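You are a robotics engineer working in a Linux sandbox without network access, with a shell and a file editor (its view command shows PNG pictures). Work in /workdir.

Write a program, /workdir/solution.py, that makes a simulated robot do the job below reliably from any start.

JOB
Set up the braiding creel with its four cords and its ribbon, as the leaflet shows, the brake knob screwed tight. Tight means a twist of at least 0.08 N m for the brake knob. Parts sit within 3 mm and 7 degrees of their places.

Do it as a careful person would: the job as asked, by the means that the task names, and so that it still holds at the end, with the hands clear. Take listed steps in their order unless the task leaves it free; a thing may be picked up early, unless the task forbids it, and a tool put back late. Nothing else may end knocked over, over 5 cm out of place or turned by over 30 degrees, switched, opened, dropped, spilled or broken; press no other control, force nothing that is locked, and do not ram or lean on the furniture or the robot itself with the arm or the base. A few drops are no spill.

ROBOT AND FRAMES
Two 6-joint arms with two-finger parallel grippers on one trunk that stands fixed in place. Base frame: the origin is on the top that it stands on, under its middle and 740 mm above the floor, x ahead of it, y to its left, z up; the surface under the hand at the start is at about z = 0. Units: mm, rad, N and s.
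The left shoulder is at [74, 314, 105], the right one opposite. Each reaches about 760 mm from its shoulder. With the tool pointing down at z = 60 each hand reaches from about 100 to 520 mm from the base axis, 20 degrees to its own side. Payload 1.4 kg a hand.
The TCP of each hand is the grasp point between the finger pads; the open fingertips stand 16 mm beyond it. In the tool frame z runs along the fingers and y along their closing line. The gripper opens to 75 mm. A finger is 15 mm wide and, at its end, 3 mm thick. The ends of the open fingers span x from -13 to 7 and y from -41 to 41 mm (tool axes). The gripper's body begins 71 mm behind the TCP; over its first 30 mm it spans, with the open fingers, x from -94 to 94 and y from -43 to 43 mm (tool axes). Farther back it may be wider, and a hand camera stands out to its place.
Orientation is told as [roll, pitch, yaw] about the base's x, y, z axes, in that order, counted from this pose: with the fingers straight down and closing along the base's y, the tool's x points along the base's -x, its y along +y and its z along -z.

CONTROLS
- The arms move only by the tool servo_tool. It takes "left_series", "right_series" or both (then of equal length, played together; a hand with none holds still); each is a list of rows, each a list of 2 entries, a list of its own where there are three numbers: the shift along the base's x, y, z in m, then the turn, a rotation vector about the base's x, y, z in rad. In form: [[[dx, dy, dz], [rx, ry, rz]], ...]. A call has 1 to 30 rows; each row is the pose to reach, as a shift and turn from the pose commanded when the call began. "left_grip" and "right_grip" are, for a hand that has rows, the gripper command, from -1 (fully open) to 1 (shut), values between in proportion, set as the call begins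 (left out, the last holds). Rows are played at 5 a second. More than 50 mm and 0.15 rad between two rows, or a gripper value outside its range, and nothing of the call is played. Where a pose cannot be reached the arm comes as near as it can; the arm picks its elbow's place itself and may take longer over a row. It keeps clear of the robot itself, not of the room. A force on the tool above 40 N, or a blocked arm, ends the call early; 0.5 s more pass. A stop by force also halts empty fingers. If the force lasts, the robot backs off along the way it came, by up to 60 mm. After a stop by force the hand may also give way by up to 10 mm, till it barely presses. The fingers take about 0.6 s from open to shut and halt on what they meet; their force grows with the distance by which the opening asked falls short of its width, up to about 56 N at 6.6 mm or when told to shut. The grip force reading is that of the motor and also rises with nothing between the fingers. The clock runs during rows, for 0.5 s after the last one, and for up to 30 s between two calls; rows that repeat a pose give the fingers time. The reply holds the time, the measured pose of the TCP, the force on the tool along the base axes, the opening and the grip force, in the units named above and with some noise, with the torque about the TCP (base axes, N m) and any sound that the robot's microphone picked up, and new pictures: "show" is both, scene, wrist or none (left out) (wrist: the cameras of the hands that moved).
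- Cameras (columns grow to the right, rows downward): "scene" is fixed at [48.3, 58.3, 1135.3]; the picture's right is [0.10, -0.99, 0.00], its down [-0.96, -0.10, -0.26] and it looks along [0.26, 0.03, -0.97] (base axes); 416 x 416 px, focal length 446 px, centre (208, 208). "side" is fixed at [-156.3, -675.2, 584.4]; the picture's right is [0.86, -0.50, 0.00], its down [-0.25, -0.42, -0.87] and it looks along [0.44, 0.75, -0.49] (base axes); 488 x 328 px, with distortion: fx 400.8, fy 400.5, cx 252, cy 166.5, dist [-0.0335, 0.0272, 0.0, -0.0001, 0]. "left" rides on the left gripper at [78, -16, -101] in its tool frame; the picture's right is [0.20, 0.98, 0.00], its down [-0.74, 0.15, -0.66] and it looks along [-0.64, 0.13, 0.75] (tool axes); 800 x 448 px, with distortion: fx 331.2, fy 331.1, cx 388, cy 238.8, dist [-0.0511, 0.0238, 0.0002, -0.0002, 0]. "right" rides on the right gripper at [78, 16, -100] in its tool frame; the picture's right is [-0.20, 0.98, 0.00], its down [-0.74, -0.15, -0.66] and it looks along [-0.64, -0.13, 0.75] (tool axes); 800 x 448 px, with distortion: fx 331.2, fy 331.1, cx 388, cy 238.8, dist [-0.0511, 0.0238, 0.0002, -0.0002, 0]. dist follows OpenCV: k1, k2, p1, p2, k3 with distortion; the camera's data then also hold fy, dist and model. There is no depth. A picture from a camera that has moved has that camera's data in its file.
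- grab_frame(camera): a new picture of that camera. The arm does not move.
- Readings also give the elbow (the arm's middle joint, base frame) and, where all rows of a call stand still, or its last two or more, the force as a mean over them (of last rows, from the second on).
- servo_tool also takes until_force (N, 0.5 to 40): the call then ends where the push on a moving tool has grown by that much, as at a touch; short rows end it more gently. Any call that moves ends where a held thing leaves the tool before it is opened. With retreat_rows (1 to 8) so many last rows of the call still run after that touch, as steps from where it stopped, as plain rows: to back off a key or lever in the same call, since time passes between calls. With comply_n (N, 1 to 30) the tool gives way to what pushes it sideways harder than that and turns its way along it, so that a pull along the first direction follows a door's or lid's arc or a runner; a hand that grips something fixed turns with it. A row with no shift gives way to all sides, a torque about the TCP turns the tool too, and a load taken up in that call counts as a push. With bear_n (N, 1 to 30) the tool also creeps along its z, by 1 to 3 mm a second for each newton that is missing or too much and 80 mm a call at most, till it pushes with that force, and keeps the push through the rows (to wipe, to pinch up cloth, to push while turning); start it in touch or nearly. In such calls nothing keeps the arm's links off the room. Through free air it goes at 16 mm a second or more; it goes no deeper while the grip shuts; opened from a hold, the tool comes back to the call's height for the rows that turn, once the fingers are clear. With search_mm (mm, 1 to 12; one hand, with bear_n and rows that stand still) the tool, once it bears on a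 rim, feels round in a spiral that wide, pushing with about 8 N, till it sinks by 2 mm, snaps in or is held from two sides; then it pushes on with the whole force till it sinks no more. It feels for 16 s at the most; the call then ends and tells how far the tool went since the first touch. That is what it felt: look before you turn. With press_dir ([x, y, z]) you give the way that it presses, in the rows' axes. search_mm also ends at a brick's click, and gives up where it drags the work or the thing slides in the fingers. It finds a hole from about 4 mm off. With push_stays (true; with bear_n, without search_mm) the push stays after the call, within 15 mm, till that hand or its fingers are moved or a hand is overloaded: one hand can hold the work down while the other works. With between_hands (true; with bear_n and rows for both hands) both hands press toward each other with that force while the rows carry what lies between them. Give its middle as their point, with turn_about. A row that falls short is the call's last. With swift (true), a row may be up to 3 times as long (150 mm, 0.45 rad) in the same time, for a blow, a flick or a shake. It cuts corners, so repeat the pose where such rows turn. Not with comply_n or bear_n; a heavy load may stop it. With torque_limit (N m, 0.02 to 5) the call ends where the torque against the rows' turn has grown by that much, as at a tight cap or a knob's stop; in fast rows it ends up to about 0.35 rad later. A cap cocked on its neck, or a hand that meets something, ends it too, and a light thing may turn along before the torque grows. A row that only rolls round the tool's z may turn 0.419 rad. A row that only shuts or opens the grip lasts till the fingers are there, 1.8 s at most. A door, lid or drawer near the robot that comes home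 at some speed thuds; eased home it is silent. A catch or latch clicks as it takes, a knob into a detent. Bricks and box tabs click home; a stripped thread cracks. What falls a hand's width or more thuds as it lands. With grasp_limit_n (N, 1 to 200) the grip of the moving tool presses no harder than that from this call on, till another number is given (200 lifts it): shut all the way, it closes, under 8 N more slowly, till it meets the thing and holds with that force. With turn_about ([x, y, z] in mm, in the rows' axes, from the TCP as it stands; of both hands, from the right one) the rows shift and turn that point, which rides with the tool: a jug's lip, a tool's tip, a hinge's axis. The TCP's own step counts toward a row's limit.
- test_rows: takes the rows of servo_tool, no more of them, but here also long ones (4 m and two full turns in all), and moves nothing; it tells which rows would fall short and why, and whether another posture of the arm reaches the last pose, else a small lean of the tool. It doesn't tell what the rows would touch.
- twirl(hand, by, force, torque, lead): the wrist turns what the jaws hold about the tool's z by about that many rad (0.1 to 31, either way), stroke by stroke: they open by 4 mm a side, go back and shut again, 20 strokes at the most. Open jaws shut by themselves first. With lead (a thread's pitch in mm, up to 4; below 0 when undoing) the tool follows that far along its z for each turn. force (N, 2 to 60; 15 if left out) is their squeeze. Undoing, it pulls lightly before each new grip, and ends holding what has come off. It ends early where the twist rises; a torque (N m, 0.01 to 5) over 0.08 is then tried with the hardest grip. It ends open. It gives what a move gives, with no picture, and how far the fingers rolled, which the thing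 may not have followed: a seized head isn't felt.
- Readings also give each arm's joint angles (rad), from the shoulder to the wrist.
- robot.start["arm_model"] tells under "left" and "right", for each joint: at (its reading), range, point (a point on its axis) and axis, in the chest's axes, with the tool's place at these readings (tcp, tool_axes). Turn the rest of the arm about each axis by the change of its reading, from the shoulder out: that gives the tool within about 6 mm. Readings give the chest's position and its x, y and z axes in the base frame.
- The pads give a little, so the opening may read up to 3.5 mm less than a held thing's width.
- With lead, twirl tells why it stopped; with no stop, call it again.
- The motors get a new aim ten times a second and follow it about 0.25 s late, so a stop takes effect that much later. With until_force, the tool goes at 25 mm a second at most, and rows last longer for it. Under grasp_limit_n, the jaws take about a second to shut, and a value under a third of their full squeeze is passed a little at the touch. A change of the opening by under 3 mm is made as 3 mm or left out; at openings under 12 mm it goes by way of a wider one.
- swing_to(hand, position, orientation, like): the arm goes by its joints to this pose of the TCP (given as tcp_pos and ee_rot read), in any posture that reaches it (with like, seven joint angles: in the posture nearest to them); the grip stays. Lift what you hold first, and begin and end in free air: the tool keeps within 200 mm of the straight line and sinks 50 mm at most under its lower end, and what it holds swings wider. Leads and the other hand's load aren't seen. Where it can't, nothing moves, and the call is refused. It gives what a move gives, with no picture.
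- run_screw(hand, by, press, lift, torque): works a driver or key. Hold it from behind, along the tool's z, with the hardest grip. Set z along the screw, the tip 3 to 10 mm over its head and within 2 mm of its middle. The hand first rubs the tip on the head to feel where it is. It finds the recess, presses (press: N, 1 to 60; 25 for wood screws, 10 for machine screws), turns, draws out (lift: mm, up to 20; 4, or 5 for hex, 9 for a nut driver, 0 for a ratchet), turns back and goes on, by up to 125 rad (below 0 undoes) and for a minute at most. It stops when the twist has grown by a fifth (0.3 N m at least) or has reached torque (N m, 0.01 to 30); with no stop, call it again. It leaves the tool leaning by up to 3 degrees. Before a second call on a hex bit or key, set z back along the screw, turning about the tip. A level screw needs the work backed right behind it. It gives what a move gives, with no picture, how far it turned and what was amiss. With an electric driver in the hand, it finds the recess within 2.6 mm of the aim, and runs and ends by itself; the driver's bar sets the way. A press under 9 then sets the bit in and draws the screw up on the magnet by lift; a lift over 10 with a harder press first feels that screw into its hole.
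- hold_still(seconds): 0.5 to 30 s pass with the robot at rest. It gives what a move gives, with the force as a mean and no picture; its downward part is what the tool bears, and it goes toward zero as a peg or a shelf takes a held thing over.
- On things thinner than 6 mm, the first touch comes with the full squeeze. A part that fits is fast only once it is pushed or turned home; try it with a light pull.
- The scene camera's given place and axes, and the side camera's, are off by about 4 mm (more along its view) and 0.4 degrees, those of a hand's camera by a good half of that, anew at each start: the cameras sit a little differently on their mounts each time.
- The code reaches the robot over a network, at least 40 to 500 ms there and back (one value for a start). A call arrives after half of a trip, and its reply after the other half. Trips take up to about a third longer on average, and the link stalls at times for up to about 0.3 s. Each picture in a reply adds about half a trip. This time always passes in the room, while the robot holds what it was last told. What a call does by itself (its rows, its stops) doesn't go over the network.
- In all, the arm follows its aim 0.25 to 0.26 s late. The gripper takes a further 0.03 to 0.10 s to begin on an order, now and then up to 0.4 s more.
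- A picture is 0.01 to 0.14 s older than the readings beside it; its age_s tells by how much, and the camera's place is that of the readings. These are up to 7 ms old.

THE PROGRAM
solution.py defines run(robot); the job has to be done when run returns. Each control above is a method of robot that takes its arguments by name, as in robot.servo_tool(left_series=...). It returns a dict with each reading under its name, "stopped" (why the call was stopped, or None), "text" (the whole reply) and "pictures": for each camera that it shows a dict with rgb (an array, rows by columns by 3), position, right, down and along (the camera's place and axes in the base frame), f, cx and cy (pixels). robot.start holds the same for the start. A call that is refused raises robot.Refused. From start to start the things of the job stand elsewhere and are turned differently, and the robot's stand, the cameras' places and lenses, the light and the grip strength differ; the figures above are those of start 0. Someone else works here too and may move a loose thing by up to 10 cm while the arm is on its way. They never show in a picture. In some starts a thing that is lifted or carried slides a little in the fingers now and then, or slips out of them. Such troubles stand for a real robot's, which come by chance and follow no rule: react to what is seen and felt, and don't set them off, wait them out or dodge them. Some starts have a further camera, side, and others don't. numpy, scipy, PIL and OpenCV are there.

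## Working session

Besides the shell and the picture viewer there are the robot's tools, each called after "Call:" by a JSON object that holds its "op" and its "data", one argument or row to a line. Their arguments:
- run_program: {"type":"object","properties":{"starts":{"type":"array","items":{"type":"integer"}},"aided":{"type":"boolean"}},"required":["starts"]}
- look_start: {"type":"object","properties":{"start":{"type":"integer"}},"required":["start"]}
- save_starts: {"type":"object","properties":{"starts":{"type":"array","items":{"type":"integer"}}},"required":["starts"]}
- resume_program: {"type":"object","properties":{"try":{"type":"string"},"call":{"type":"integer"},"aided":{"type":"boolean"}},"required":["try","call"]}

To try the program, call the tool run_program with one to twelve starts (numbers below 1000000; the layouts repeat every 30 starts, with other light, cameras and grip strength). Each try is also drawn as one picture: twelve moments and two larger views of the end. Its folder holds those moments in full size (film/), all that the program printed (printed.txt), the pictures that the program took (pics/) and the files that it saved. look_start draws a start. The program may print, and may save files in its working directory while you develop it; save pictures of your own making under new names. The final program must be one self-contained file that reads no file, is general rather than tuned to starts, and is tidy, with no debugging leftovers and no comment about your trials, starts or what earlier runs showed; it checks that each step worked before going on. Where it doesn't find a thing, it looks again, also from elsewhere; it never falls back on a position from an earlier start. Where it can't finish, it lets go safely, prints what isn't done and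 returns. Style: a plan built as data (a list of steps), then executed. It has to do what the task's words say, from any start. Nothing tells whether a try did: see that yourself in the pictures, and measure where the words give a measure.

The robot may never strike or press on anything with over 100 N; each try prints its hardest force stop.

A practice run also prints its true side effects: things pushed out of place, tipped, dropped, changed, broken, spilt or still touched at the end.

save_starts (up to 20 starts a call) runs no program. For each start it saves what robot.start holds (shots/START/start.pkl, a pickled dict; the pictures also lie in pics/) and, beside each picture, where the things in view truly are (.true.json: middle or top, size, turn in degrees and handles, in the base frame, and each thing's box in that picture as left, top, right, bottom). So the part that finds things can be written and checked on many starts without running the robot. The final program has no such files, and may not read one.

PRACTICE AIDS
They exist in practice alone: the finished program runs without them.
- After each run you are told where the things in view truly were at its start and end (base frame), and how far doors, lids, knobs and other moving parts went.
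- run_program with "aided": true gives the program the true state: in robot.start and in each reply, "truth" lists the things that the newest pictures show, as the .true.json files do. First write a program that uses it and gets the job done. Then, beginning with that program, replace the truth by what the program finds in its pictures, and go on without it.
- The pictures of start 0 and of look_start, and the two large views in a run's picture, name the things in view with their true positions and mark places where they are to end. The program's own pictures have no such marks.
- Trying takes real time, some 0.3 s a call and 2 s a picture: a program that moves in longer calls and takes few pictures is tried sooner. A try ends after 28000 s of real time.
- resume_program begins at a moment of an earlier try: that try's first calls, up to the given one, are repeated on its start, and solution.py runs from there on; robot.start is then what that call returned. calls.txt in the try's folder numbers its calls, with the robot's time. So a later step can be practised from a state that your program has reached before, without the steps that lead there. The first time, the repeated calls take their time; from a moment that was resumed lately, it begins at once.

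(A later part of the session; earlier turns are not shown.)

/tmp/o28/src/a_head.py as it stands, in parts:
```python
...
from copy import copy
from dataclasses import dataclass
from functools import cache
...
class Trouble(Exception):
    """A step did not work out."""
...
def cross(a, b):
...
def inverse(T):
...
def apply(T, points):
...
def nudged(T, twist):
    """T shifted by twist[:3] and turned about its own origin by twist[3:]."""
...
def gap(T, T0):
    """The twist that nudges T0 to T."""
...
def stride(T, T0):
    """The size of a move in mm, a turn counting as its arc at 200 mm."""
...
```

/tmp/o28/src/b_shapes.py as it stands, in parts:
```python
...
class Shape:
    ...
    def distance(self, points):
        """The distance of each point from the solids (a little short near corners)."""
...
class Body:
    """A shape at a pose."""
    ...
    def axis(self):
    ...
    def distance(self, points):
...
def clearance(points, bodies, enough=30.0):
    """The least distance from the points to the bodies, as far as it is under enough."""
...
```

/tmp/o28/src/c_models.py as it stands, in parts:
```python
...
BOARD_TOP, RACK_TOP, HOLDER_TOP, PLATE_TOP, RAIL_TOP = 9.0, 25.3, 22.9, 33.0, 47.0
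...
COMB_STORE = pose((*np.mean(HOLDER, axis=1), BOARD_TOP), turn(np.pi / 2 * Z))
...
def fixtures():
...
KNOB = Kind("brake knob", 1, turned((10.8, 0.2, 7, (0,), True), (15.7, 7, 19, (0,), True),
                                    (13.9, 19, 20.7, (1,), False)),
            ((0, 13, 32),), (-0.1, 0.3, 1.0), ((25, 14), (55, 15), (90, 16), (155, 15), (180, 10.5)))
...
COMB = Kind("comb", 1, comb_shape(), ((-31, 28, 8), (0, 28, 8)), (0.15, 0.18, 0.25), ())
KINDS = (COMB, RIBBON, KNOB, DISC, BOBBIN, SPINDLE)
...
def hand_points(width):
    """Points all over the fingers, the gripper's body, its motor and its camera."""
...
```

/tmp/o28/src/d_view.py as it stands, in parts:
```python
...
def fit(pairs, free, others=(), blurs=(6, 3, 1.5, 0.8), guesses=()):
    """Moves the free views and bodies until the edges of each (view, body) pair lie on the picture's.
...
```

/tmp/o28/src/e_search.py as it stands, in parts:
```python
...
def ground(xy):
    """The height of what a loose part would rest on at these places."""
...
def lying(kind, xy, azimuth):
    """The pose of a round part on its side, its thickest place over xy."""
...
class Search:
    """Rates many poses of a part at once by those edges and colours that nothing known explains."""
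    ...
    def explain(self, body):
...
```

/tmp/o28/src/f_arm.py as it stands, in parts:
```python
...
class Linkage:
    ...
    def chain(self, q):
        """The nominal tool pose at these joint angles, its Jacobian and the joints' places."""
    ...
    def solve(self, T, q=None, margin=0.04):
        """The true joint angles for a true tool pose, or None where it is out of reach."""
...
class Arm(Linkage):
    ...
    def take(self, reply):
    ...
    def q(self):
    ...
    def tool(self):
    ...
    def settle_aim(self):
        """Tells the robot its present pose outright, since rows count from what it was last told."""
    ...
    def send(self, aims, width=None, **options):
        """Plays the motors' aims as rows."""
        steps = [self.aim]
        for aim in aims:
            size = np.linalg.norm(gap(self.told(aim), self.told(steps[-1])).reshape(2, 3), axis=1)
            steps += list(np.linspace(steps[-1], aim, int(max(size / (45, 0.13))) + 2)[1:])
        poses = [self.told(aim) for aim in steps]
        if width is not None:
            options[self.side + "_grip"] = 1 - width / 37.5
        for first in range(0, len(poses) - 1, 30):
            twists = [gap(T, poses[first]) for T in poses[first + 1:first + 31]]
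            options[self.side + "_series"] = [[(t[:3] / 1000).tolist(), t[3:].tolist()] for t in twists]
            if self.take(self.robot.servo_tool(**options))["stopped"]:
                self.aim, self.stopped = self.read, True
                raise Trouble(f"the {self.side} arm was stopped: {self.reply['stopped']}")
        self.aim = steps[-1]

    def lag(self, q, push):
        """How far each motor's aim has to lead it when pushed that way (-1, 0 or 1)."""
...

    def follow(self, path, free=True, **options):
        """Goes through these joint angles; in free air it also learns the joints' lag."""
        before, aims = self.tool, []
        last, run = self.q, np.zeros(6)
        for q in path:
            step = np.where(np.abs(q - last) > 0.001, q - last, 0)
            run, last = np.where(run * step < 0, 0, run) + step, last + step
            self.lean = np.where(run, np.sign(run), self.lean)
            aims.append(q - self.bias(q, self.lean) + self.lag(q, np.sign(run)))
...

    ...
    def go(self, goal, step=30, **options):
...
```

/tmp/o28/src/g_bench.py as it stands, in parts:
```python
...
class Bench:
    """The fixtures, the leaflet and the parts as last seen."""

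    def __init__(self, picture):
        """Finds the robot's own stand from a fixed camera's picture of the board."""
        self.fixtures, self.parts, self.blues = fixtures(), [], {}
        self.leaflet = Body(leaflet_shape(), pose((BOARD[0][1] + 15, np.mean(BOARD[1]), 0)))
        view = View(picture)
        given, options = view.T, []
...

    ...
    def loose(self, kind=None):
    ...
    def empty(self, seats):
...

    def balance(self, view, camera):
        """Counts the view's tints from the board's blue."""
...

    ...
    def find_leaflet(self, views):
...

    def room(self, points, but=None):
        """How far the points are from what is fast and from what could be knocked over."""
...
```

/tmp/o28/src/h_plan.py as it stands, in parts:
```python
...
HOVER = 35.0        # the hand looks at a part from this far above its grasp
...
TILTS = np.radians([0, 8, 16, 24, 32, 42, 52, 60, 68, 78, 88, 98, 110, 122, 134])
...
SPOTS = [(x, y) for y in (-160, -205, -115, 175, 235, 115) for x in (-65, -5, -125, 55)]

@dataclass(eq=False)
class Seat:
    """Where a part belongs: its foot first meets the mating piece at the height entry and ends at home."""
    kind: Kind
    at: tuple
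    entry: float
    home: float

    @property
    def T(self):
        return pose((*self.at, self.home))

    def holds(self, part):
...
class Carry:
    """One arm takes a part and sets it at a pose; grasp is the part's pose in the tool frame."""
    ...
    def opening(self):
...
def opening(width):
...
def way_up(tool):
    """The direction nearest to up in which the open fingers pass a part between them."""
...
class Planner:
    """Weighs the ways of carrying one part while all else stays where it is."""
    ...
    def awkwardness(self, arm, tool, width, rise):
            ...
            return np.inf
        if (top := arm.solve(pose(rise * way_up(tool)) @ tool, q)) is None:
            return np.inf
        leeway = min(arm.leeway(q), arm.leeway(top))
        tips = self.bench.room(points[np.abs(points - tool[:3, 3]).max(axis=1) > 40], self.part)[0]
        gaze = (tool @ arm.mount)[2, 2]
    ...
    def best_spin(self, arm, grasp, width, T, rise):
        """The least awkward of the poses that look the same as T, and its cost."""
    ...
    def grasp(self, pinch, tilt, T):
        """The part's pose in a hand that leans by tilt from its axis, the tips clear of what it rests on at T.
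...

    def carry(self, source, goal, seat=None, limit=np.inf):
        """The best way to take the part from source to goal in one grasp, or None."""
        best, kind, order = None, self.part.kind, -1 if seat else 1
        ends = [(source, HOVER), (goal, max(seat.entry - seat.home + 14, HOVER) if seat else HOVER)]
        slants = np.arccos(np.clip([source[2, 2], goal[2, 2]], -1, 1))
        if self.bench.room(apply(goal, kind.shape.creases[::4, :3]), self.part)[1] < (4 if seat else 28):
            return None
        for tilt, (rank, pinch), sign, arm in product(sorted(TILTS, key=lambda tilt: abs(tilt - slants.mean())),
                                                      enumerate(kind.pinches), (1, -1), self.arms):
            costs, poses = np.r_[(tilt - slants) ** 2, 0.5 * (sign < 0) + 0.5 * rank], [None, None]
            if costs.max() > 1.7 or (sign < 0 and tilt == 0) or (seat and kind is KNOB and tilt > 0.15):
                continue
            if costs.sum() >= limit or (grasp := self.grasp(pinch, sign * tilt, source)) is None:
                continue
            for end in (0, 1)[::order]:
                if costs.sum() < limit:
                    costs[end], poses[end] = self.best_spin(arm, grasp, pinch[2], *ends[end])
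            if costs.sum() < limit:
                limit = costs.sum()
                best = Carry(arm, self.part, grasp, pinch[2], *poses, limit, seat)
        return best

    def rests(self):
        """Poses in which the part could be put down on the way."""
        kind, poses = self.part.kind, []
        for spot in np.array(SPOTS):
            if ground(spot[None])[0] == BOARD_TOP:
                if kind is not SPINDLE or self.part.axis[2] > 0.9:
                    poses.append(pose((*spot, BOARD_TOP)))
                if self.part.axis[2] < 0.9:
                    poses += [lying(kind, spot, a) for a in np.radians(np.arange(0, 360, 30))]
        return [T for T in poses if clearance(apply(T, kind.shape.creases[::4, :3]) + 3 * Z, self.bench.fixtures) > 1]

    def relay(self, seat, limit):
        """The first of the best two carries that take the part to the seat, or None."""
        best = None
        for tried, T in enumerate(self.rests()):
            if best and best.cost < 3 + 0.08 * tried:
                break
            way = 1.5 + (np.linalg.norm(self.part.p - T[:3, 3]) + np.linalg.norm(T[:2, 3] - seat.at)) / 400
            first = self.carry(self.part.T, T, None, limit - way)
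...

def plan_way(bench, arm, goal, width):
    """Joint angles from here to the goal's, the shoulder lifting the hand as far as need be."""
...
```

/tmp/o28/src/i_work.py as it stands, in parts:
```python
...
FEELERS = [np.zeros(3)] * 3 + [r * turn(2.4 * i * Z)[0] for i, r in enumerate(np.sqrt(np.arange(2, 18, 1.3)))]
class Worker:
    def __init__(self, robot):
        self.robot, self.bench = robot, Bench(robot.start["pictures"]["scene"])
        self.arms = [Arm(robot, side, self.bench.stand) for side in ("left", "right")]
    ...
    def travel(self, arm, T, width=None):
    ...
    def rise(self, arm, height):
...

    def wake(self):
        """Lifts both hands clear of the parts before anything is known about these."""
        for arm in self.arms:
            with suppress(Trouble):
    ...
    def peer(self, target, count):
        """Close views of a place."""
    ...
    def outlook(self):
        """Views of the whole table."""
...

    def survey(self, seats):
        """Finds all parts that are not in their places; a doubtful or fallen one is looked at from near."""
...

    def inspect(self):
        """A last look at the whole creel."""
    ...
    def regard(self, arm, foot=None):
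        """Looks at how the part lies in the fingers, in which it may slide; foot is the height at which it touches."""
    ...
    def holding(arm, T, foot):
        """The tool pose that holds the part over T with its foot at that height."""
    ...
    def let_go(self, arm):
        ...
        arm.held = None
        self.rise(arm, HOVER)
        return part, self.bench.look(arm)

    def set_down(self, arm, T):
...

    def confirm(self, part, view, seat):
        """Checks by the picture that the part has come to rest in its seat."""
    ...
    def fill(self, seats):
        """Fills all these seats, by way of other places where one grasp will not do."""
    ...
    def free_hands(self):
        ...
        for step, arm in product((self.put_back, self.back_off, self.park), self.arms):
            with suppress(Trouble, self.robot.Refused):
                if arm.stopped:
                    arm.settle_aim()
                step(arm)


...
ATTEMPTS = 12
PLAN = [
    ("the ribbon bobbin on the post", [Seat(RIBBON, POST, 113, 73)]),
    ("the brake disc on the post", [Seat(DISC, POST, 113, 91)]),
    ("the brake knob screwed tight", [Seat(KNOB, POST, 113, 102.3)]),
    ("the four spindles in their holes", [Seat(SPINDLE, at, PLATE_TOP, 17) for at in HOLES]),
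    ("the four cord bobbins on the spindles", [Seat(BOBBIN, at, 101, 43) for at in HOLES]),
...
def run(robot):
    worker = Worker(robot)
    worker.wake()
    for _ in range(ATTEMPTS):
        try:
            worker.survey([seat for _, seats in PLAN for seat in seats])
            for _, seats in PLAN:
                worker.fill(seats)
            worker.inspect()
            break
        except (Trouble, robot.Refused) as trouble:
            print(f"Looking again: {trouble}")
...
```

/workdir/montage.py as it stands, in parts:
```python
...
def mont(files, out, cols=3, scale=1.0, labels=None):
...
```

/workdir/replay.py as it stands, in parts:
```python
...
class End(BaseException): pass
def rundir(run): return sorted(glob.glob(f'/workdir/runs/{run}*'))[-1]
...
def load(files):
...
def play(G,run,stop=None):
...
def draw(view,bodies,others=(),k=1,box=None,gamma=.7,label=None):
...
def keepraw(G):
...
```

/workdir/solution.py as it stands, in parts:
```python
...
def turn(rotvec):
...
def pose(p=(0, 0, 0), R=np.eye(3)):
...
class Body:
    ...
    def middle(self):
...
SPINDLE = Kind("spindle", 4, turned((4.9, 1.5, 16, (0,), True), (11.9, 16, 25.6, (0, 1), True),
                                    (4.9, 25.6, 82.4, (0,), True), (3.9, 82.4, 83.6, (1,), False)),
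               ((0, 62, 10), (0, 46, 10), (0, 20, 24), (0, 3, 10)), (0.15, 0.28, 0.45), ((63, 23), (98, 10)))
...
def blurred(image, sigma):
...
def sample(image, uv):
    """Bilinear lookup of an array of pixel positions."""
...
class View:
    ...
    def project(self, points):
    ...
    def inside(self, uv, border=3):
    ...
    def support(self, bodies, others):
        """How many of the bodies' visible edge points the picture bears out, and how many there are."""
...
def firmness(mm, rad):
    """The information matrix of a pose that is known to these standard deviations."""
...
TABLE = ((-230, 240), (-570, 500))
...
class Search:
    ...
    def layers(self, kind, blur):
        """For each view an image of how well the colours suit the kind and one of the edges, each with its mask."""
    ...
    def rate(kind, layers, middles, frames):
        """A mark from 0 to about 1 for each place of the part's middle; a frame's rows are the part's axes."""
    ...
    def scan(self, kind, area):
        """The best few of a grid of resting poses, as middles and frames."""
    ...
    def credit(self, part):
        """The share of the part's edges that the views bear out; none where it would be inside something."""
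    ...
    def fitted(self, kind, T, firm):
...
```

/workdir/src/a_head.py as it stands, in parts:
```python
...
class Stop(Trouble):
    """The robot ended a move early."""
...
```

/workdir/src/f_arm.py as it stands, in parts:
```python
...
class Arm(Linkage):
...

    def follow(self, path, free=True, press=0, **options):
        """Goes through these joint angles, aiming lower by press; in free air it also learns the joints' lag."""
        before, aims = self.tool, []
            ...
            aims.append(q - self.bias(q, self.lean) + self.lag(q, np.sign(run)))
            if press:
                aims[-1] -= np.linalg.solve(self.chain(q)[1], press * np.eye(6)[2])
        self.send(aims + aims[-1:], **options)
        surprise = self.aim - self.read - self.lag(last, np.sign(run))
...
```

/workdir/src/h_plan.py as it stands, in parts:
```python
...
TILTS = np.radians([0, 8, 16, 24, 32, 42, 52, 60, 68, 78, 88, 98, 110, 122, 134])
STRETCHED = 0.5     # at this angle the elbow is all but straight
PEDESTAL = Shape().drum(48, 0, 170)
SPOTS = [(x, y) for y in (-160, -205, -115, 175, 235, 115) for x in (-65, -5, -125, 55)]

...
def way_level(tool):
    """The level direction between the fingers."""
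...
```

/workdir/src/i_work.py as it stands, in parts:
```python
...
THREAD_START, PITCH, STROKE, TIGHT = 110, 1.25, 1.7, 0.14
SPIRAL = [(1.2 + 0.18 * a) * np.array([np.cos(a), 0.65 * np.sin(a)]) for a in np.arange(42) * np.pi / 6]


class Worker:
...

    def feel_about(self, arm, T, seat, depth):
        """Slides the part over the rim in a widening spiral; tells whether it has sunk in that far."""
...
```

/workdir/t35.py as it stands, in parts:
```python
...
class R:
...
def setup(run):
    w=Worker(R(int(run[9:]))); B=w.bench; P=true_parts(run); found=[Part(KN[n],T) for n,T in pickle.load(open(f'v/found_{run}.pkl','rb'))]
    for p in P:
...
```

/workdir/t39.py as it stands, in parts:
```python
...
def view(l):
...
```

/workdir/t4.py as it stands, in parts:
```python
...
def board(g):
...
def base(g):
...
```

```bash
cd /workdir; cat > t42.py <<'E'
import sys,io,contextlib,time
from replay import *
np.set_printoptions(precision=2,suppress=True,linewidth=200)
run='030_start73'
G=load([rundir(run)+'/solution.py']); keepraw(G); S=G['Search']; l0=S.leads; got=[]
def leads(s,kind,*a,**k):
    if kind is G['SPINDLE']:
        got.append(s)
        if len(got)==2: raise End()
    return l0(s,kind,*a,**k)
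S.leads=leads
with contextlib.redirect_stdout(io.StringIO()): play(G,run,60)
s=got[1]; globals().update({k:v for k,v in G.items() if k in ('SPINDLE','pose','turn','X','Y','Z','firmness','Part','TABLE','sample','blurred','ground')})
T=pose((149,69,16),turn(np.arctan2(69-97,149-121)*Z)@turn(np.radians(103)*Y))@pose(-SPINDLE.shape.middle)
p=s.fitted(SPINDLE,T,firmness(4,.15)); print(p.middle,p.axis,s.credit(p),[tuple(v.support([p],s.known).round()) for v in s.views])
for b in (2.5,1.2): print(b,S.rate(SPINDLE,s.layers(SPINDLE,b),p.middle[None],p.T[:3,:3].T[None].copy()))
kept=s.scan(SPINDLE,TABLE); L=s.layers(SPINDLE,2.5)
print([(k[0].round().tolist(),round(float(S.rate(SPINDLE,L,k[0][None],k[1][None].copy())[0]),2)) for k in kept[::4]])
print('near',[(i,k[0]) for i,k in enumerate(kept) if np.linalg.norm(k[0]-p.middle)<30])
sums=sum(sample(blurred(l,1.5),v.project(p.middle[None])) for v,l,_ in L); print(sums)
ims=[]
for v in s.views:
    c=v.project(p.middle[None])[0]
    if v.inside(c): ims.append(cv2.resize(draw(v,[p],s.known,3,(c[0]-60,c[1]-45,c[0]+60,c[1]+45)),(360,270))[::-1,::-1].copy())
mont(ims,'v/a.png',4)
E
python t42.py
```

```text
[148.251  67.641  17.449] [ 0.64  -0.74  -0.207] 0.6073839215034164 [(np.int64(0), np.int64(0)), (np.float64(20.0), np.float64(27.0)), (np.float64(26.0), np.float64(38.0)), (np.float64(15.0), np.float64(23.0)), (np.float64(12.0), np.float64(13.0)), (np.float64(36.0), np.float64(47.0)), (np.int64(0), np.int64(0)), (np.float64(7.0), np.float64(12.0)), (np.float64(1.0), np.float64(11.0)), (np.float64(12.0), np.float64(21.0)), (np.float64(10.0), np.float64(15.0)), (np.float64(3.0), np.float64(5.0)), (np.float64(12.0), np.float64(23.0))]
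2.5 [0.149]
1.2 [0.163]
[([235.0, -490.0, 23.0], 0.18), ([235.0, -485.0, 23.0], 0.15), ([210.0, -465.0, 10.0], 0.14), ([235.0, -475.0, 10.0], 0.14), ([220.0, -475.0, 10.0], 0.13), ([215.0, -500.0, 10.0], 0.13), ([210.0, -455.0, 10.0], 0.13), ([235.0, -435.0, 10.0], 0.13), ([235.0, -445.0, 10.0], 0.12), ([-75.0, -10.0, 43.0], 0.12), ([235.0, -475.0, 23.0], 0.12), ([190.0, -30.0, 23.0], 0.12), ([235.0, -460.0, 23.0], 0.12), ([225.0, -475.0, 10.0], 0.12), ([165.0, -490.0, 23.0], 0.12)]
near []
[[0.78  2.142]]
```

View /workdir/v/a.png

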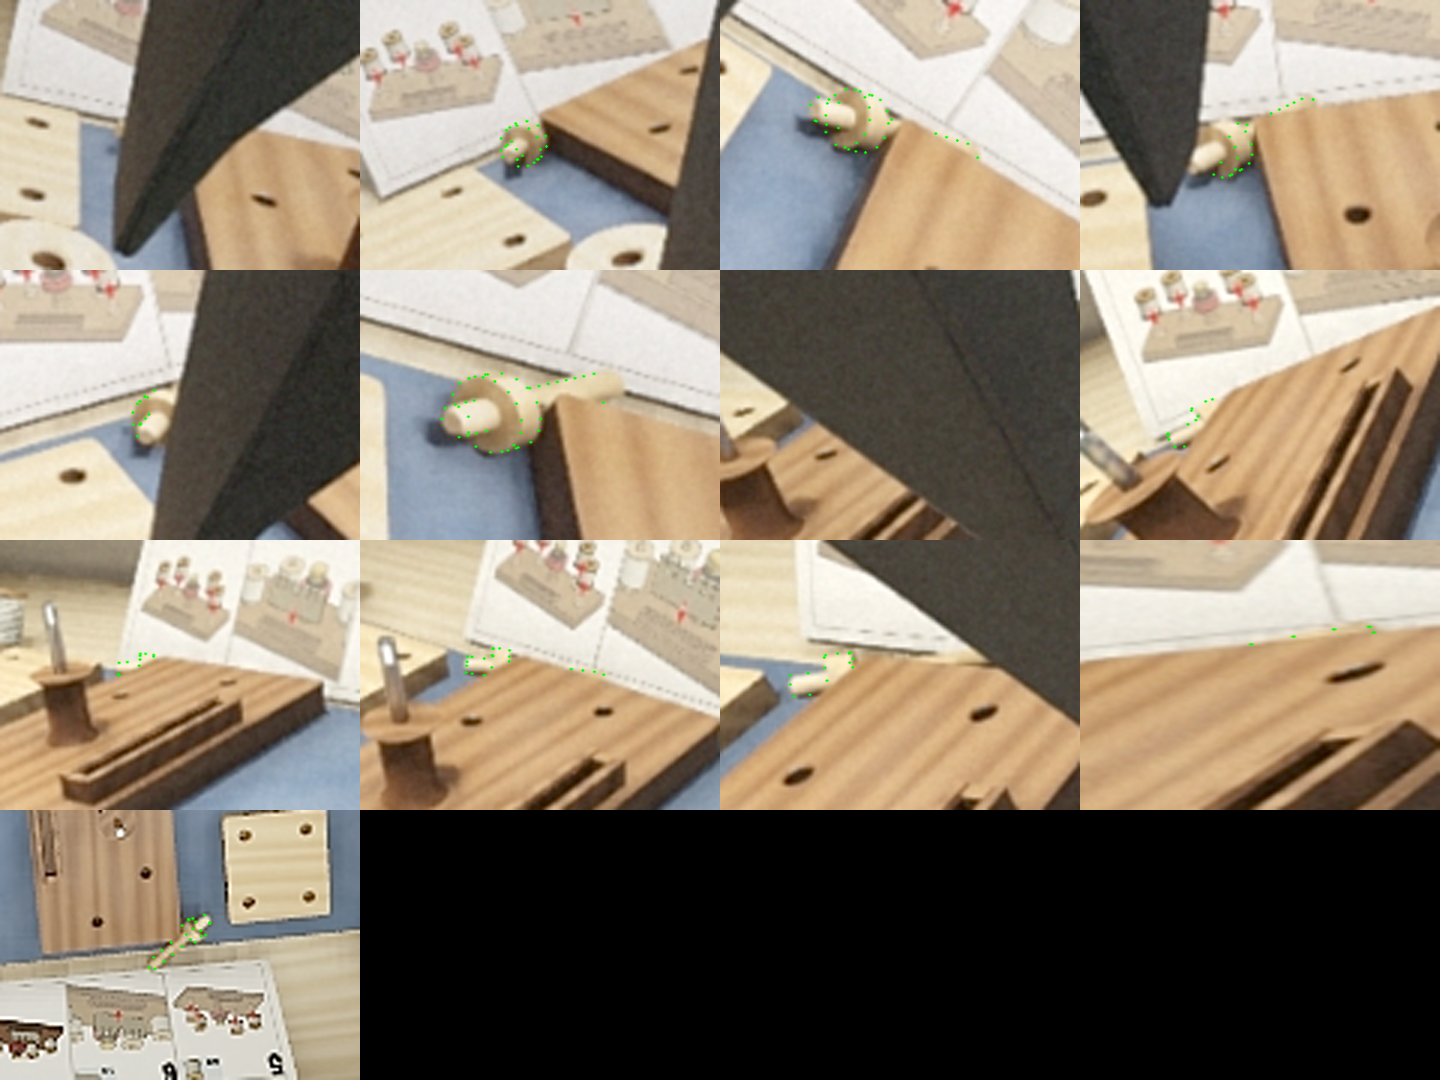

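```bash
cd /workdir; python - <<'E'
import re
def sub(f,a,b,n=1):
    s=open(f).read(); assert s.count(a)>=1,(f,a); assert n==0 or s.count(a)==n,(f,a,s.count(a)); open(f,'w').write(s.replace(a,b))
# ---- arm
sub('src/f_arm.py','''            if self.take(self.robot.servo_tool(**options))["stopped"]:
                self.aim, self.stopped = self.read, True
                raise Stop(f"the {self.side} arm was stopped: {self.reply['stopped']}")
''','''            reply = self.take(self.robot.servo_tool(**options))
            if reason := reply["stopped"] or ("out of reach" in reply["text"] and "it fell short"):
                self.aim, self.stopped = self.read, True
                raise Stop(f"the {self.side} arm was stopped: {reason}")
''')
sub('src/f_arm.py','''    def follow(self, path, free=True, press=0, **options):
        """Goes through these joint angles, aiming lower by press; in free air it also learns the joints' lag."""''','''    def follow(self, path, free=True, **options):
        """Goes through these joint angles; in free air it also learns the joints' lag."""''')
sub('src/f_arm.py','''            if press:
                aims[-1] -= np.linalg.solve(self.chain(q)[1], press * np.eye(6)[2])
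''','')
# ---- bench
sub('src/g_bench.py','''    def __init__(self, picture):
        """Finds the robot's own stand from a fixed camera's picture of the board."""
        self.fixtures, self.parts, self.blues, self.setbacks = fixtures(), [], {}, Counter()
''','''    def __init__(self, picture, seats):
        """Finds the robot's own stand from a fixed camera's picture of the board."""
        self.fixtures, self.seats, self.parts, self.blues, self.setbacks = fixtures(), seats, [], {}, Counter()
''')
sub('src/g_bench.py','''    def balance(self''','''    def missing(self, kind):
        return kind.count - sum(part.kind is kind for part in self.parts)

    def balance(self''')
sub('src/g_bench.py','''    def room(self''','''    def follow_base(self, views):
        """Finds the base anew in case it was pushed; its seats and the fitted parts go with it."""
        (board, base), firm = self.fixtures, firmness((15, 15, 0.05), (0.0005, 0.0005, 0.08))
        for shift in sorted(product(range(-90, 91, 30), range(-90, 91, 30), [0]), key=np.linalg.norm):
            twin = Body(base.shape, pose(shift) @ base.T)
            fit([(view, twin) for view in views], {twin: firm}, [board], (14, 10, 6, 4, 2.5, 1.5, 1, 0.7))
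            borne, count = sum(view.support([twin], [board]) for view in views)
            if borne > 0.55 * count:
                twist = gap(twin.T, base.T) * (1, 1, 0, 0, 0, 1)
                move = nudged(base.T, twist) @ inverse(base.T)
                for thing in [base, *self.seats, *self.parts] if stride(twin.T, base.T) > 1.2 else []:
                    thing.T = move @ thing.T
                return

    def room(self''')
# ---- plan
sub('src/h_plan.py','''@dataclass(eq=False)
class Seat:
    """Where a part belongs: its foot first meets the mating piece at the height entry and ends at home."""
    kind: Kind
    at: tuple
    entry: float
    home: float

    @property
    def T(self):
        return pose((*self.at, self.home))
''','''class Seat:
    """Where a part belongs: its foot first meets the mating piece at the height entry and ends at home."""

    def __init__(self, kind, at, entry, home):
        self.kind, self.entry, self.home, self.T = kind, entry, home, pose((*at, home))
''')
sub('src/h_plan.py','''STRETCHED = 0.5     # at this angle the elbow is all but straight
''','''STRETCHED = 0.5     # at this angle the elbow is all but straight
INWARD = 1.4        # swung in by more than this, an arm may meet the trunk
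''')
sub('src/h_plan.py','''        if (top := arm.solve(pose(rise * way_up(tool)) @ tool, q)) is None:
            return np.inf
        leeway = min(arm.leeway(q), arm.leeway(top), q[2] - STRETCHED, top[2] - STRETCHED)
''','''        if q[0] > INWARD or (top := arm.solve(pose(rise * way_up(tool)) @ tool, q)) is None:
            return np.inf
        leeway = min(arm.leeway(q), arm.leeway(top), min(q[2], top[2]) - STRETCHED, INWARD - q[0])
''')
s=open('src/h_plan.py').read()
a=s.index('    def carry(self, source'); b=s.index('def plan_way(')
s=s[:a]+'''    def carry(self, source, goal, seat=None, limit=np.inf):
        """The best way to take the part from source to goal in one grasp, or None."""
        best, kind, order = None, self.part.kind, 1 if source is self.part.T and not seat else -1
        ends = [(source, HOVER), (goal, max(seat.entry - seat.home + 14, HOVER) if seat else HOVER)]
        slants = np.arccos(np.clip([source[2, 2], goal[2, 2]], -1, 1))
        tilts = TILTS[TILTS < (np.pi if not seat else 0.15 if kind is KNOB else 0.75)]
        if seat and self.crowded(goal, 4):
            return None
        for tilt, (rank, pinch), sign, arm in product(sorted(tilts, key=lambda tilt: abs(tilt - slants.mean())),
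                                                      enumerate(kind.pinches), (1, -1), self.arms):
            manner, poses = (arm, kind, pinch, sign * tilt), [None, None]
            costs = np.r_[(tilt - slants) ** 2, 0.5 * (sign < 0) + 0.5 * rank]
            if costs.max() > 1.7 or (sign < 0 and tilt == 0):
                continue
            costs[2] += 0.7 * max(self.bench.setbacks[manner] - 1, 0)
            if costs.sum() >= limit or (grasp := self.grasp(pinch, sign * tilt, source)) is None:
                continue
            for end in (0, 1)[::order]:
                if costs.sum() < limit:
                    costs[end], poses[end] = self.best_spin(arm, grasp, pinch[2], *ends[end])
            if costs.sum() < limit:
                limit = costs.sum()
                best = Carry(arm, self.part, grasp, pinch[2], *poses, limit, manner, seat)
        return best

    def crowded(self, T, need):
        """Whether the part, at T, would be nearer than that to something loose."""
        return self.bench.room(apply(T, self.part.shape.creases[::4, :3]), self.part)[1] < need

    def rests(self):
        """Poses in which the part could be put down on the way."""
        kind, poses = self.part.kind, []
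        for spot in np.array(SPOTS):
            if ground(spot[None])[0] == BOARD_TOP:
                poses.append(pose((*spot, BOARD_TOP)))
                if self.part.axis[2] < 0.9:
                    poses += [lying(kind, spot, a) for a in np.radians(np.arange(0, 360, 30))]
        return [T for T in poses if not self.crowded(T, 28)
                and clearance(apply(T, kind.shape.creases[::4, :3]) + 3 * Z, self.bench.fixtures) > 1]

    def relay(self, goals, seat, limit):
        """The first of the best two carries that take the part to one of the goals, or None."""
        best = None
        for tried, T in enumerate(self.rests()):
            if best and limit < 3 + 0.08 * tried:
                break
            first = self.carry(self.part.T, T, None, limit - 1.5)
            for goal in goals if first else []:
                spent = first.cost + 1.5 + np.linalg.norm([self.part.p, goal[:3, 3]] - T[:3, 3], axis=1).sum() / 400
                if second := self.carry(T, goal, seat, limit - spent):
                    limit = spent + second.cost
                    best = replace(first, cost=limit)
        return best

    def aside(self, wanted):
        """The best carry that puts the part down well away from the wanted places, or None."""
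        best = None
        for T in self.rests():
            if np.linalg.norm(T[:3, 3] - wanted, axis=1).min() > 150:
                best = self.carry(self.part.T, T, None, best.cost - 0.3 if best else 12) or best
        return best


def plan_next(bench, arms, seats):
    """The next carry toward filling one of these seats, which take parts of one kind and are listed by preference."""
    planners = [Planner(bench, arms, part) for part in bench.loose(seats[0].kind)]
    best, limit = None, 14
    for (rank, seat), planner in product(enumerate(seats), planners):
        if carry := planner.carry(planner.part.T, seat.T, seat, limit - 2 * rank):
            best, limit = carry, carry.cost + 2 * rank
    for planner in planners if limit > 4 else []:
        if carry := planner.relay([seats[0].T], seats[0], min(limit - 1, 25) if best else 25):
            best, limit = carry, carry.cost + 1
    for planner in planners:
        if not best and planner.part.axis[2] < 0.9:     # it has to be turned before it can be stood up
            best = planner.relay([T for T in planner.rests() if T[2, 2] > 0.9], None, 35)
    if best:
        return best
    wanted = np.array([seats[0].T[:3, 3]] + [planner.part.middle for planner in planners])
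    for part in sorted(bench.loose(), key=lambda part: part.distance(wanted).min()):
        if part.kind is not COMB and part.distance(wanted).min() < 110:
            if carry := Planner(bench, arms, part).aside(wanted):
                return carry
    raise Trouble(f"no way to bring a {seats[0].kind.name} to its place")


'''+s[b:]
open('src/h_plan.py','w').write(s)
sub('src/a_head.py','from dataclasses import dataclass','from dataclasses import dataclass, replace')
# ---- work
sub('src/i_work.py','''SPIRAL = [(1.2 + 0.18 * a) * np.array([np.cos(a), 0.65 * np.sin(a)]) for a in np.arange(42) * np.pi / 6]
''','''FEELERS = [(0, 0), (0, 0), (2.4, 0), (-2.4, 0), (0, 2), (0, -2), (0, 0), (3, 2), (-3, -2), (3, -2), (-3, 2),
           (5, 0), (-5, 0)]       # offsets between the fingers and along their closing line
DIP = [(-4, 0.12, 10), (-4, 0.12, 0), (3.5, 0.12, 0), (3, 0, -9)]      # the comb's shift, tilt and height at its slot
NOOKS = np.array([(x, y, 20.0) for y in (40, 270, -190, -420) for x in (125, -110)])
''')
sub('src/i_work.py','''    def __init__(self, robot):
        self.robot, self.bench = robot, Bench(robot.start["pictures"]["scene"])''','''    def __init__(self, robot, seats):
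        self.robot, self.bench = robot, Bench(robot.start["pictures"]["scene"], seats)''')
sub('src/i_work.py','''    def wake(self):
        """Lifts both hands clear of the parts before anything is known about these."""
''','''    def settle(self):
        """After a stop the rows of both arms count from wherever these came to rest."""
        for arm in self.arms if any(arm.stopped for arm in self.arms) else []:
            with suppress(self.robot.Refused):
                arm.settle_aim()

    def wake(self):
        """Lifts both hands clear of the parts before anything is known about these."""
''')
s=open('src/i_work.py').read()
a=s.index('    def survey(self'); b=s.index('    def inspect(self')
s=s[:a]+'''    def gather(self, views, area):
        """Looks in these views for the parts still missing; a doubtful or fallen one is looked at from near."""
        bench, search = self.bench, Search(views, self.bench.bodies)
        for first_pass, kind in product((True, False), KINDS):
            likely = [seat.T for seat in bench.empty(bench.seats) if seat.kind is kind and seat in self.tried]
            likely += [COMB_STORE] * (kind is COMB)
            doubts = 0
            for lead in search.leads(kind, bench.missing(kind) + 7, area, likely) if bench.missing(kind) else []:
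                credit = search.credit(lead)
                plain = credit > 0.56 and lead.flat and lead.axis[2] > 0.99
                if not bench.missing(kind) or credit < 0.28 or doubts > 3 or (first_pass and not plain):
                    continue
                if not plain:
                    near = Search(self.peer(lead.middle, 3), bench.bodies)
                    around = lead.middle[:2, None] + (-50, 50)
                    leads = near.leads(kind, 5, around, [lead.T] * lead.flat) if near.views else []
                    if not leads or near.credit(leads[0]) < 0.45:
                        doubts += 1
                        continue
                    lead = leads[0]
                bench.parts.append(lead)
                search.explain(lead)

    def survey(self):
        """Finds all parts that are not in their places, if need be by going over the table bit by bit."""
        bench, views = self.bench, self.outlook()
        bench.parts = [part for part in bench.parts if part.seat]
        bench.follow_base(views)
        strays = self.strays(views)
        bench.parts = [part for part in bench.parts if part not in strays]
        bench.find_leaflet(views[1::2])
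        self.gather(views, TABLE)
        for nook in NOOKS:
            if any(map(bench.missing, KINDS)):
                self.gather(self.peer(nook, 3) + views[-1:], nook[:2, None] + (-125, 125))

'''+s[b:]
a=s.index('    def feel_about(self'); b=s.index('    def confirm(self')
s=s[:a]+'''    def dip(self, arm, T, seat):
        """Dips one end of the comb into its slot, draws it against the slot's end and lowers the other."""
        end = -1 if arm.grasp[2, 0] > 0 else 1
        for shift, tilt, height in DIP:
            tilted = T @ pose(end * shift * X, turn(end * tilt * Y))
            arm.go(self.holding(arm, tilted, seat.entry + height), step=3, free=False)

    def enter(self, arm, T, seat, depth):
        """Lowers the part that far into its seat; where it lands on the rim, it is lifted and tried a little aside."""
        self.tried.add(seat)
        self.rise(arm, 24)
        self.travel(arm, self.holding(arm, T, seat.entry + 14))
        self.regard(arm)
        arm.go(self.holding(arm, T, seat.entry + 9), step=4)
        for feeler in FEELERS:
            aimed = pose(feeler[0] * way_level(arm.tool) + feeler[1] * cross(Z, way_level(arm.tool))) @ T
            arm.go(self.holding(arm, aimed, seat.entry + 6), step=4)
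            self.regard(arm)
            if seat.kind is COMB:
                self.dip(arm, aimed, seat)
            else:
                for height in (4, 2):
                    arm.go(self.holding(arm, aimed, seat.entry + height), step=4)
                arm.go(self.holding(arm, aimed, seat.entry - depth - 3), step=3, free=False)
            held = arm.tool @ arm.grasp
            if held[2, 3] < seat.entry - depth:
                arm.grasp = inverse(arm.tool) @ pose((*T[:2, 3], held[2, 3]), held[:3, :3])
                return
            self.rise(arm, 10)
        raise Trouble(f"the {seat.kind.name} does not go in")

'''+s[b:]
open('src/i_work.py','w').write(s)
sub('src/i_work.py','''        self.rise(arm, HOVER)
        arm.settle_aim()
''','''        self.rise(arm, HOVER)
        self.settle()
''')
sub('src/i_work.py','''            with suppress(Trouble, self.robot.Refused):
                if arm.stopped:
                    arm.settle_aim()
                step(arm)
''','''            self.settle()
            with suppress(Trouble, self.robot.Refused):
                step(arm)
''')
sub('src/i_work.py','''    worker = Worker(robot)
    worker.wake()
    for _ in range(ATTEMPTS):
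        try:
            worker.survey([seat for _, seats in PLAN for seat in seats])
            for _, seats in PLAN:
                worker.fill(seats)
            worker.inspect()
            break
''','''    worker = Worker(robot, [seat for _, seats in PLAN for seat in seats])
    worker.wake()
    for _ in range(ATTEMPTS):
        try:
            worker.survey()
            if worker.bench.loose() or any(map(worker.bench.missing, KINDS)):
                for _, seats in PLAN:
                    worker.fill(seats)
                worker.inspect()
            break
''')
sub('t35.py','w=Worker(R(int(run[9:])))','w=Worker(R(int(run[9:])),[])')
E
ls runs | grep 023 | tr '\n' ' '; ls v/found_*; (python t35.py 0 5 s > v/p1.txt 2>&1 &) ; python t35.py 5 10 s; sleep 20; cat v/p1.txt
```

```text
023_start37 023_start39 023_start43 023_start44 023_start45 023_start47 023_start50 023_start52 023_start54 023_start63 v/found_023_start37.pkl
v/found_023_start39.pkl
v/found_023_start43.pkl
v/found_023_start44.pkl
v/found_023_start45.pkl
v/found_023_start47.pkl
v/found_023_start50.pkl
v/found_023_start52.pkl
v/found_023_start54.pkl
v/found_023_start63.pkl
    brake knob [  58. -512.   14.] 28 -89.0 True
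    leaflet [178.  -8.   0.] -91.0
47 | spL t16 p10 r1/5 c0.2 | spL t8 p10 r-2/0 c0.1 | spL t16 p10 r2/7 c0.2 | spL t16 p10 r6/-6 c0.2 6s
    spindle [190. 160.  10.] 97 6.0 True
    leaflet [179. -60.   0.] -90.0
50 | spL t16 p10 r3/-2 c0.2 | spL t8 p10 r6/-6 c0.0 | spL t16 p10 r5/6 c0.2 | spL t110 p10 r10/-98 c15.3>[ -44 -103] az-149 (62s) | spL t-52 p10 r108/69 c11.3>[-125 -205] az0 (19s) | spL t16 p10 r-6/6 c0.2 84s
    cord bobbin [182. 300.  29.] 14 0.0 False
    spindle [189. 192.  10.] 98 0.0 False
    leaflet [186. -49.   0.] -90.0
52 | spL t16 p10 r-2/3 c0.2 | spL t8 p10 r-4/-2 c0.1 | spL t16 p10 r4/3 c0.2 | spL t110 p10 r-7/-106 c11.0>[ -44 -148] az-149 (65s) | spL t-52 p10 r96/-71 c10.1>[ -65 -160] az0 (16s) | spL t8 p10 r2/2 c0.0 85s
    cord bobbin [177. 231.  30.] 16 0.0 True
    spindle [186. 155.  15.] 104 0.0 False
    leaflet [189. -74.   0.] -92.0
54 | spL t16 p10 r6/5 c0.2 | spL t16 p10 r-6/0 c0.2 | spL t16 p10 r7/-6 c0.2 | spL t110 p10 r-2/-96 c10.9>[ -44 -193] az-149 (70s) | spL t-88 p10 r88/-26 c8.0>[-125 -139] az90 (16s) | spL t-42 p10 r-38/-52 c4.0 93s
    spindle [230. 327.  10.] 97 -2.0 True
    leaflet [206. -59.   0.] -90.0
63 | spL t16 p10 r6/-3 c0.2 | spL t16 p10 r-6/-6 c0.2 | spR t24 p10 r-7/0 c0.4 | spL t110 p10 r-16/-100 c14.1>[ -44 -103] az-149 (69s) | spL t-52 p10 r104/-96 c10.5>[  -5 -160] az0 (20s) | spL t16 p10 r5/3 c0.2 99s
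    spindle [ 51. 280.  19.] 97 93.0 True
    leaflet [179. -60.   0.] -90.0
37 | spL t16 p10 r-2/6 c0.2 | spL t8 p10 r-6/1 c0.0 | spL t16 p10 r-6/-5 c0.2 | spL t-78 p24 r-110/-9 c9.5>[ -53 -136] az119 (14s) | spL t-42 p10 r-12/-52 c3.8 20s
    spindle [112.  81.  33.] 61 -90.0 False
    leaflet [184. -52.   0.] -90.0
39 | spL t16 p10 r-1/-6 c0.2 | spL t16 p10 r-3/5 c0.2 | spL t16 p10 r7/-2 c0.2 | spL t-60 p10 r100/-87 c7.8>[  55 -160] az0 (10s) | spR t16 p10 r4/2 c0.2 14s
    cord bobbin [171. 287.  32.] 23 -4.0 True
    spindle [149.  68.  17.] 100 -47.0 True
    leaflet [178. -52.   0.] -90.0
43 | spL t24 p10 r-2/-20 c0.4 | spL t16 p10 r2/6 c0.2 (5s) | spR t32 p10 r0/-1 c0.8 | spL t110 p10 r-34/-100 c11.4>[ -44 -148] az-149 (64s) | spL t-52 p10 r101/-103 c10.8>[  -5 -160] az0 (18s) | spL t16 p10 r2/-3 c0.2 94s
    spindle [-41. 107.  19.] 97 -165.0 True
    leaflet [ 191. -101.    0.] -90.0
44 | spL t8 p10 r-3/7 c0.0 | spL t8 p10 r-2/1 c0.0 | spL t8 p10 r-2/-2 c0.2 | boL t0 p44 r-28/0 c0.1>[ -65 -160] az0 | spL t-78 p24 r20/-11 c8.5>[   7 -136] az119 (82s) | spL t-52 p10 r-16/-72 c6.8>[  55 -205] az0 (9s) | spL t16 p10 r4/35 c0.3 97s
    spindle [82. 81. 32.] 62 -86.0 True
    leaflet [193. -87.   0.] -89.0
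45 | spL t24 p10 r0/-22 c0.4 | spL t16 p10 r1/4 c0.2 | spL t16 p10 r-1/-3 c0.2 | spL t-60 p10 r105/-91 c8.9>[  55 -160] az0 (11s) | spR t16 p10 r3/0 c0.2 19s
```

```bash
cd /workdir; cat > t43.py <<'E'
from t35 import *
w,B,P=setup('023_start52')
for _,(x,) in PLAN[:3]: p=B.loose(x.kind)[0]; p.T,p.seat=x.T,x
sp=[p for p in P if p.kind is SPINDLE]; L=[p for p in sp if not p.flat][0]
for p,x in zip([p for p in sp if p.flat],PLAN[3][1]): p.T,p.seat=x.T,x
pl=Planner(B,w.arms,L); R=pl.rests(); up=[T for T in R if T[2,2]>.9]; print(len(R),[T[:2,3].round().tolist() for T in up])
def detail(arm,tool,width=10,rise=35):
    q=arm.solve(tool); pts=apply(tool,hand_points(opening(width))); fast,loose=B.room(pts,L); tips=B.room(pts[np.abs(pts-tool[:3,3]).max(axis=1)>40],L)[0]
    return 'q%s fast%.0f tips%.0f loose%.0f gaze%.2f lee%.2f y%.2f'%(np.degrees(q).round().astype(int),fast,tips,loose,(tool@arm.mount)[2,2],arm.leeway(q),tool[2,1])
for pinch in [(0,62,10),(0,72,10)]:
 for t in (-52,-60,-68,60,68):
  for arm in w.arms:
    g=pl.grasp(pinch,np.radians(t),R[1])
    if g is None: print(pinch,t,'no grasp'); break
    a=min((pl.best_spin(arm,g,10,T,35) for T in up),key=lambda o:o[0]); b=min((pl.best_spin(arm,g,10,T,35) for T in R[::1] if T[2,2]<.9 and T[1,3]<-100),key=lambda o:o[0])
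    print(pinch[1],t,arm.side[0],'place %.1f'%a[0],*(() if a[1] is None else (a[1][:2,3].round(),detail(arm,a[1]@inverse(g)))),'|| pick %.1f'%b[0],*(() if b[1] is None else (b[1][:2,3].round(),detail(arm,b[1]@inverse(g)))))
E
python t43.py | sed 's/  */ /g'
```

```text
 cord bobbin [182. 300. 29.] 14 0.0 False
 spindle [189. 192. 10.] 98 0.0 False
 leaflet [186. -49. 0.] -90.0
210 [[-65.0, -160.0], [-5.0, -160.0], [-125.0, -160.0], [55.0, -160.0], [-65.0, -205.0], [-5.0, -205.0], [-125.0, -205.0], [55.0, -205.0], [-65.0, -115.0], [-5.0, -115.0], [-125.0, -115.0], [55.0, -115.0], [-125.0, 175.0], [-65.0, 235.0], [-5.0, 235.0], [-125.0, 235.0], [55.0, 235.0], [-125.0, 115.0]]
62 -52 l place 1.6 [-125. 115.] q[-41 8 133 69 45 51] fast30 tips30 loose30 gaze-0.97 lee0.34 y0.00 || pick 1.3 [ -53. -136.] q[ 50 1 126 28 101 -23] fast1 tips27 loose30 gaze-0.42 lee0.85 y0.33
62 -52 r place inf || pick inf
62 -60 l place 2.1 [-125. 235.] q[-70 19 128 70 38 47] fast19 tips19 loose30 gaze-0.93 lee0.32 y0.00 || pick 1.4 [ -53. -136.] q[ 51 7 118 38 105 -19] fast1 tips29 loose30 gaze-0.53 lee0.87 y0.33
62 -60 r place inf || pick inf
62 -68 l place 2.8 [-125. 235.] q[-75 15 141 58 27 53] fast13 tips13 loose30 gaze-0.88 lee0.43 y0.00 || pick 0.6 [-125. -139.] q[ 49 10 111 55 87 -41] fast1 tips30 loose30 gaze-0.69 lee0.58 y0.00
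62 -68 r place inf || pick 0.9 [-113. -139.] q[ 56 0 129 21 88 -3] fast1 tips30 loose30 gaze-0.35 lee0.80 y0.00
62 60 l place 10.8 [-125. -205.] q[ 58 -9 144 -15 88 -1] fast20 tips20 loose30 gaze0.18 lee0.54 y0.00 || pick 2.0 [ -44. -103.] q[ 72 29 106 54 126 -76] fast1 tips13 loose30 gaze-0.99 lee0.60 y-0.00
62 60 r place 10.8 [-125. -115.] q[ 60 -5 141 -16 91 0] fast22 tips22 loose30 gaze0.18 lee0.60 y0.00 || pick 1.0 [ -53. -136.] q[ 69 46 64 65 112 -43] fast2 tips19 loose30 gaze-0.78 lee0.39 y-0.33
62 68 l place 16.8 [-125. -160.] q[ 62 -18 158 -28 105 6] fast12 tips12 loose30 gaze0.31 lee0.29 y0.00 || pick 1.1 [-137. -136.] q[ 33 10 114 56 85 93] fast1 tips15 loose30 gaze-0.81 lee0.44 y-0.00
62 68 r place 16.8 [-125. -205.] q[ 59 -25 162 -25 103 5] fast12 tips12 loose30 gaze0.31 lee0.22 y0.00 || pick 0.9 [-146. -193.] q[28 36 90 70 66 55] fast2 tips22 loose30 gaze-0.97 lee0.31 y-0.00
72 -52 l place 1.7 [-125. 115.] q[ 52 1 137 67 137 -57] fast20 tips20 loose30 gaze-0.97 lee0.37 y0.00 || pick 1.4 [ -53. -136.] q[ 50 -2 128 29 101 -23] fast1 tips30 loose30 gaze-0.42 lee0.83 y0.33
72 -52 r place inf || pick inf
72 -60 l place 2.2 [-125. 115.] q[-49 3 143 63 35 55] fast29 tips29 loose30 gaze-0.93 lee0.43 y0.00 || pick 1.0 [ -53. -136.] q[ 51 5 119 38 105 -20] fast2 tips30 loose30 gaze-0.53 lee0.87 y0.33
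72 -60 r place inf || pick inf
72 -68 l place 2.6 [-125. 115.] q[-50 13 143 66 30 44] fast14 tips14 loose30 gaze-0.88 lee0.39 y0.00 || pick 0.7 [ -53. -136.] q[ 52 12 111 48 107 -16] fast3 tips30 loose30 gaze-0.62 lee0.70 y0.33
72 -68 r place inf || pick inf
72 60 l place 10.8 [-125. -205.] q[ 58 -10 143 -12 88 -1] fast22 tips22 loose30 gaze0.18 lee0.57 y0.00 || pick inf
72 60 r place 10.8 [-125. -115.] q[ 60 -6 139 -13 91 0] fast30 tips30 loose30 gaze0.18 lee0.62 y0.00 || pick 1.4 [ -53. -136.] q[ 70 48 60 68 112 -42] fast1 tips22 loose30 gaze-0.78 lee0.35 y-0.33
72 68 l place 16.6 [-125. -115.] q[ 54 -33 163 -18 98 3] fast22 tips22 loose30 gaze0.31 lee0.21 y0.00 || pick 1.6 [ 16. -193.] q[ 67 48 69 67 119 -82] fast1 tips20 loose30 gaze-0.97 lee0.37 y-0.00
72 68 r place 16.6 [-125. -115.] q[ 60 -7 148 -29 91 0] fast13 tips13 loose30 gaze0.31 lee0.48 y0.00 || pick 1.1 [ -53. -136.] q[ 68 40 72 57 106 -46] fast2 tips23 loose30 gaze-0.71 lee0.54 y-0.33
```

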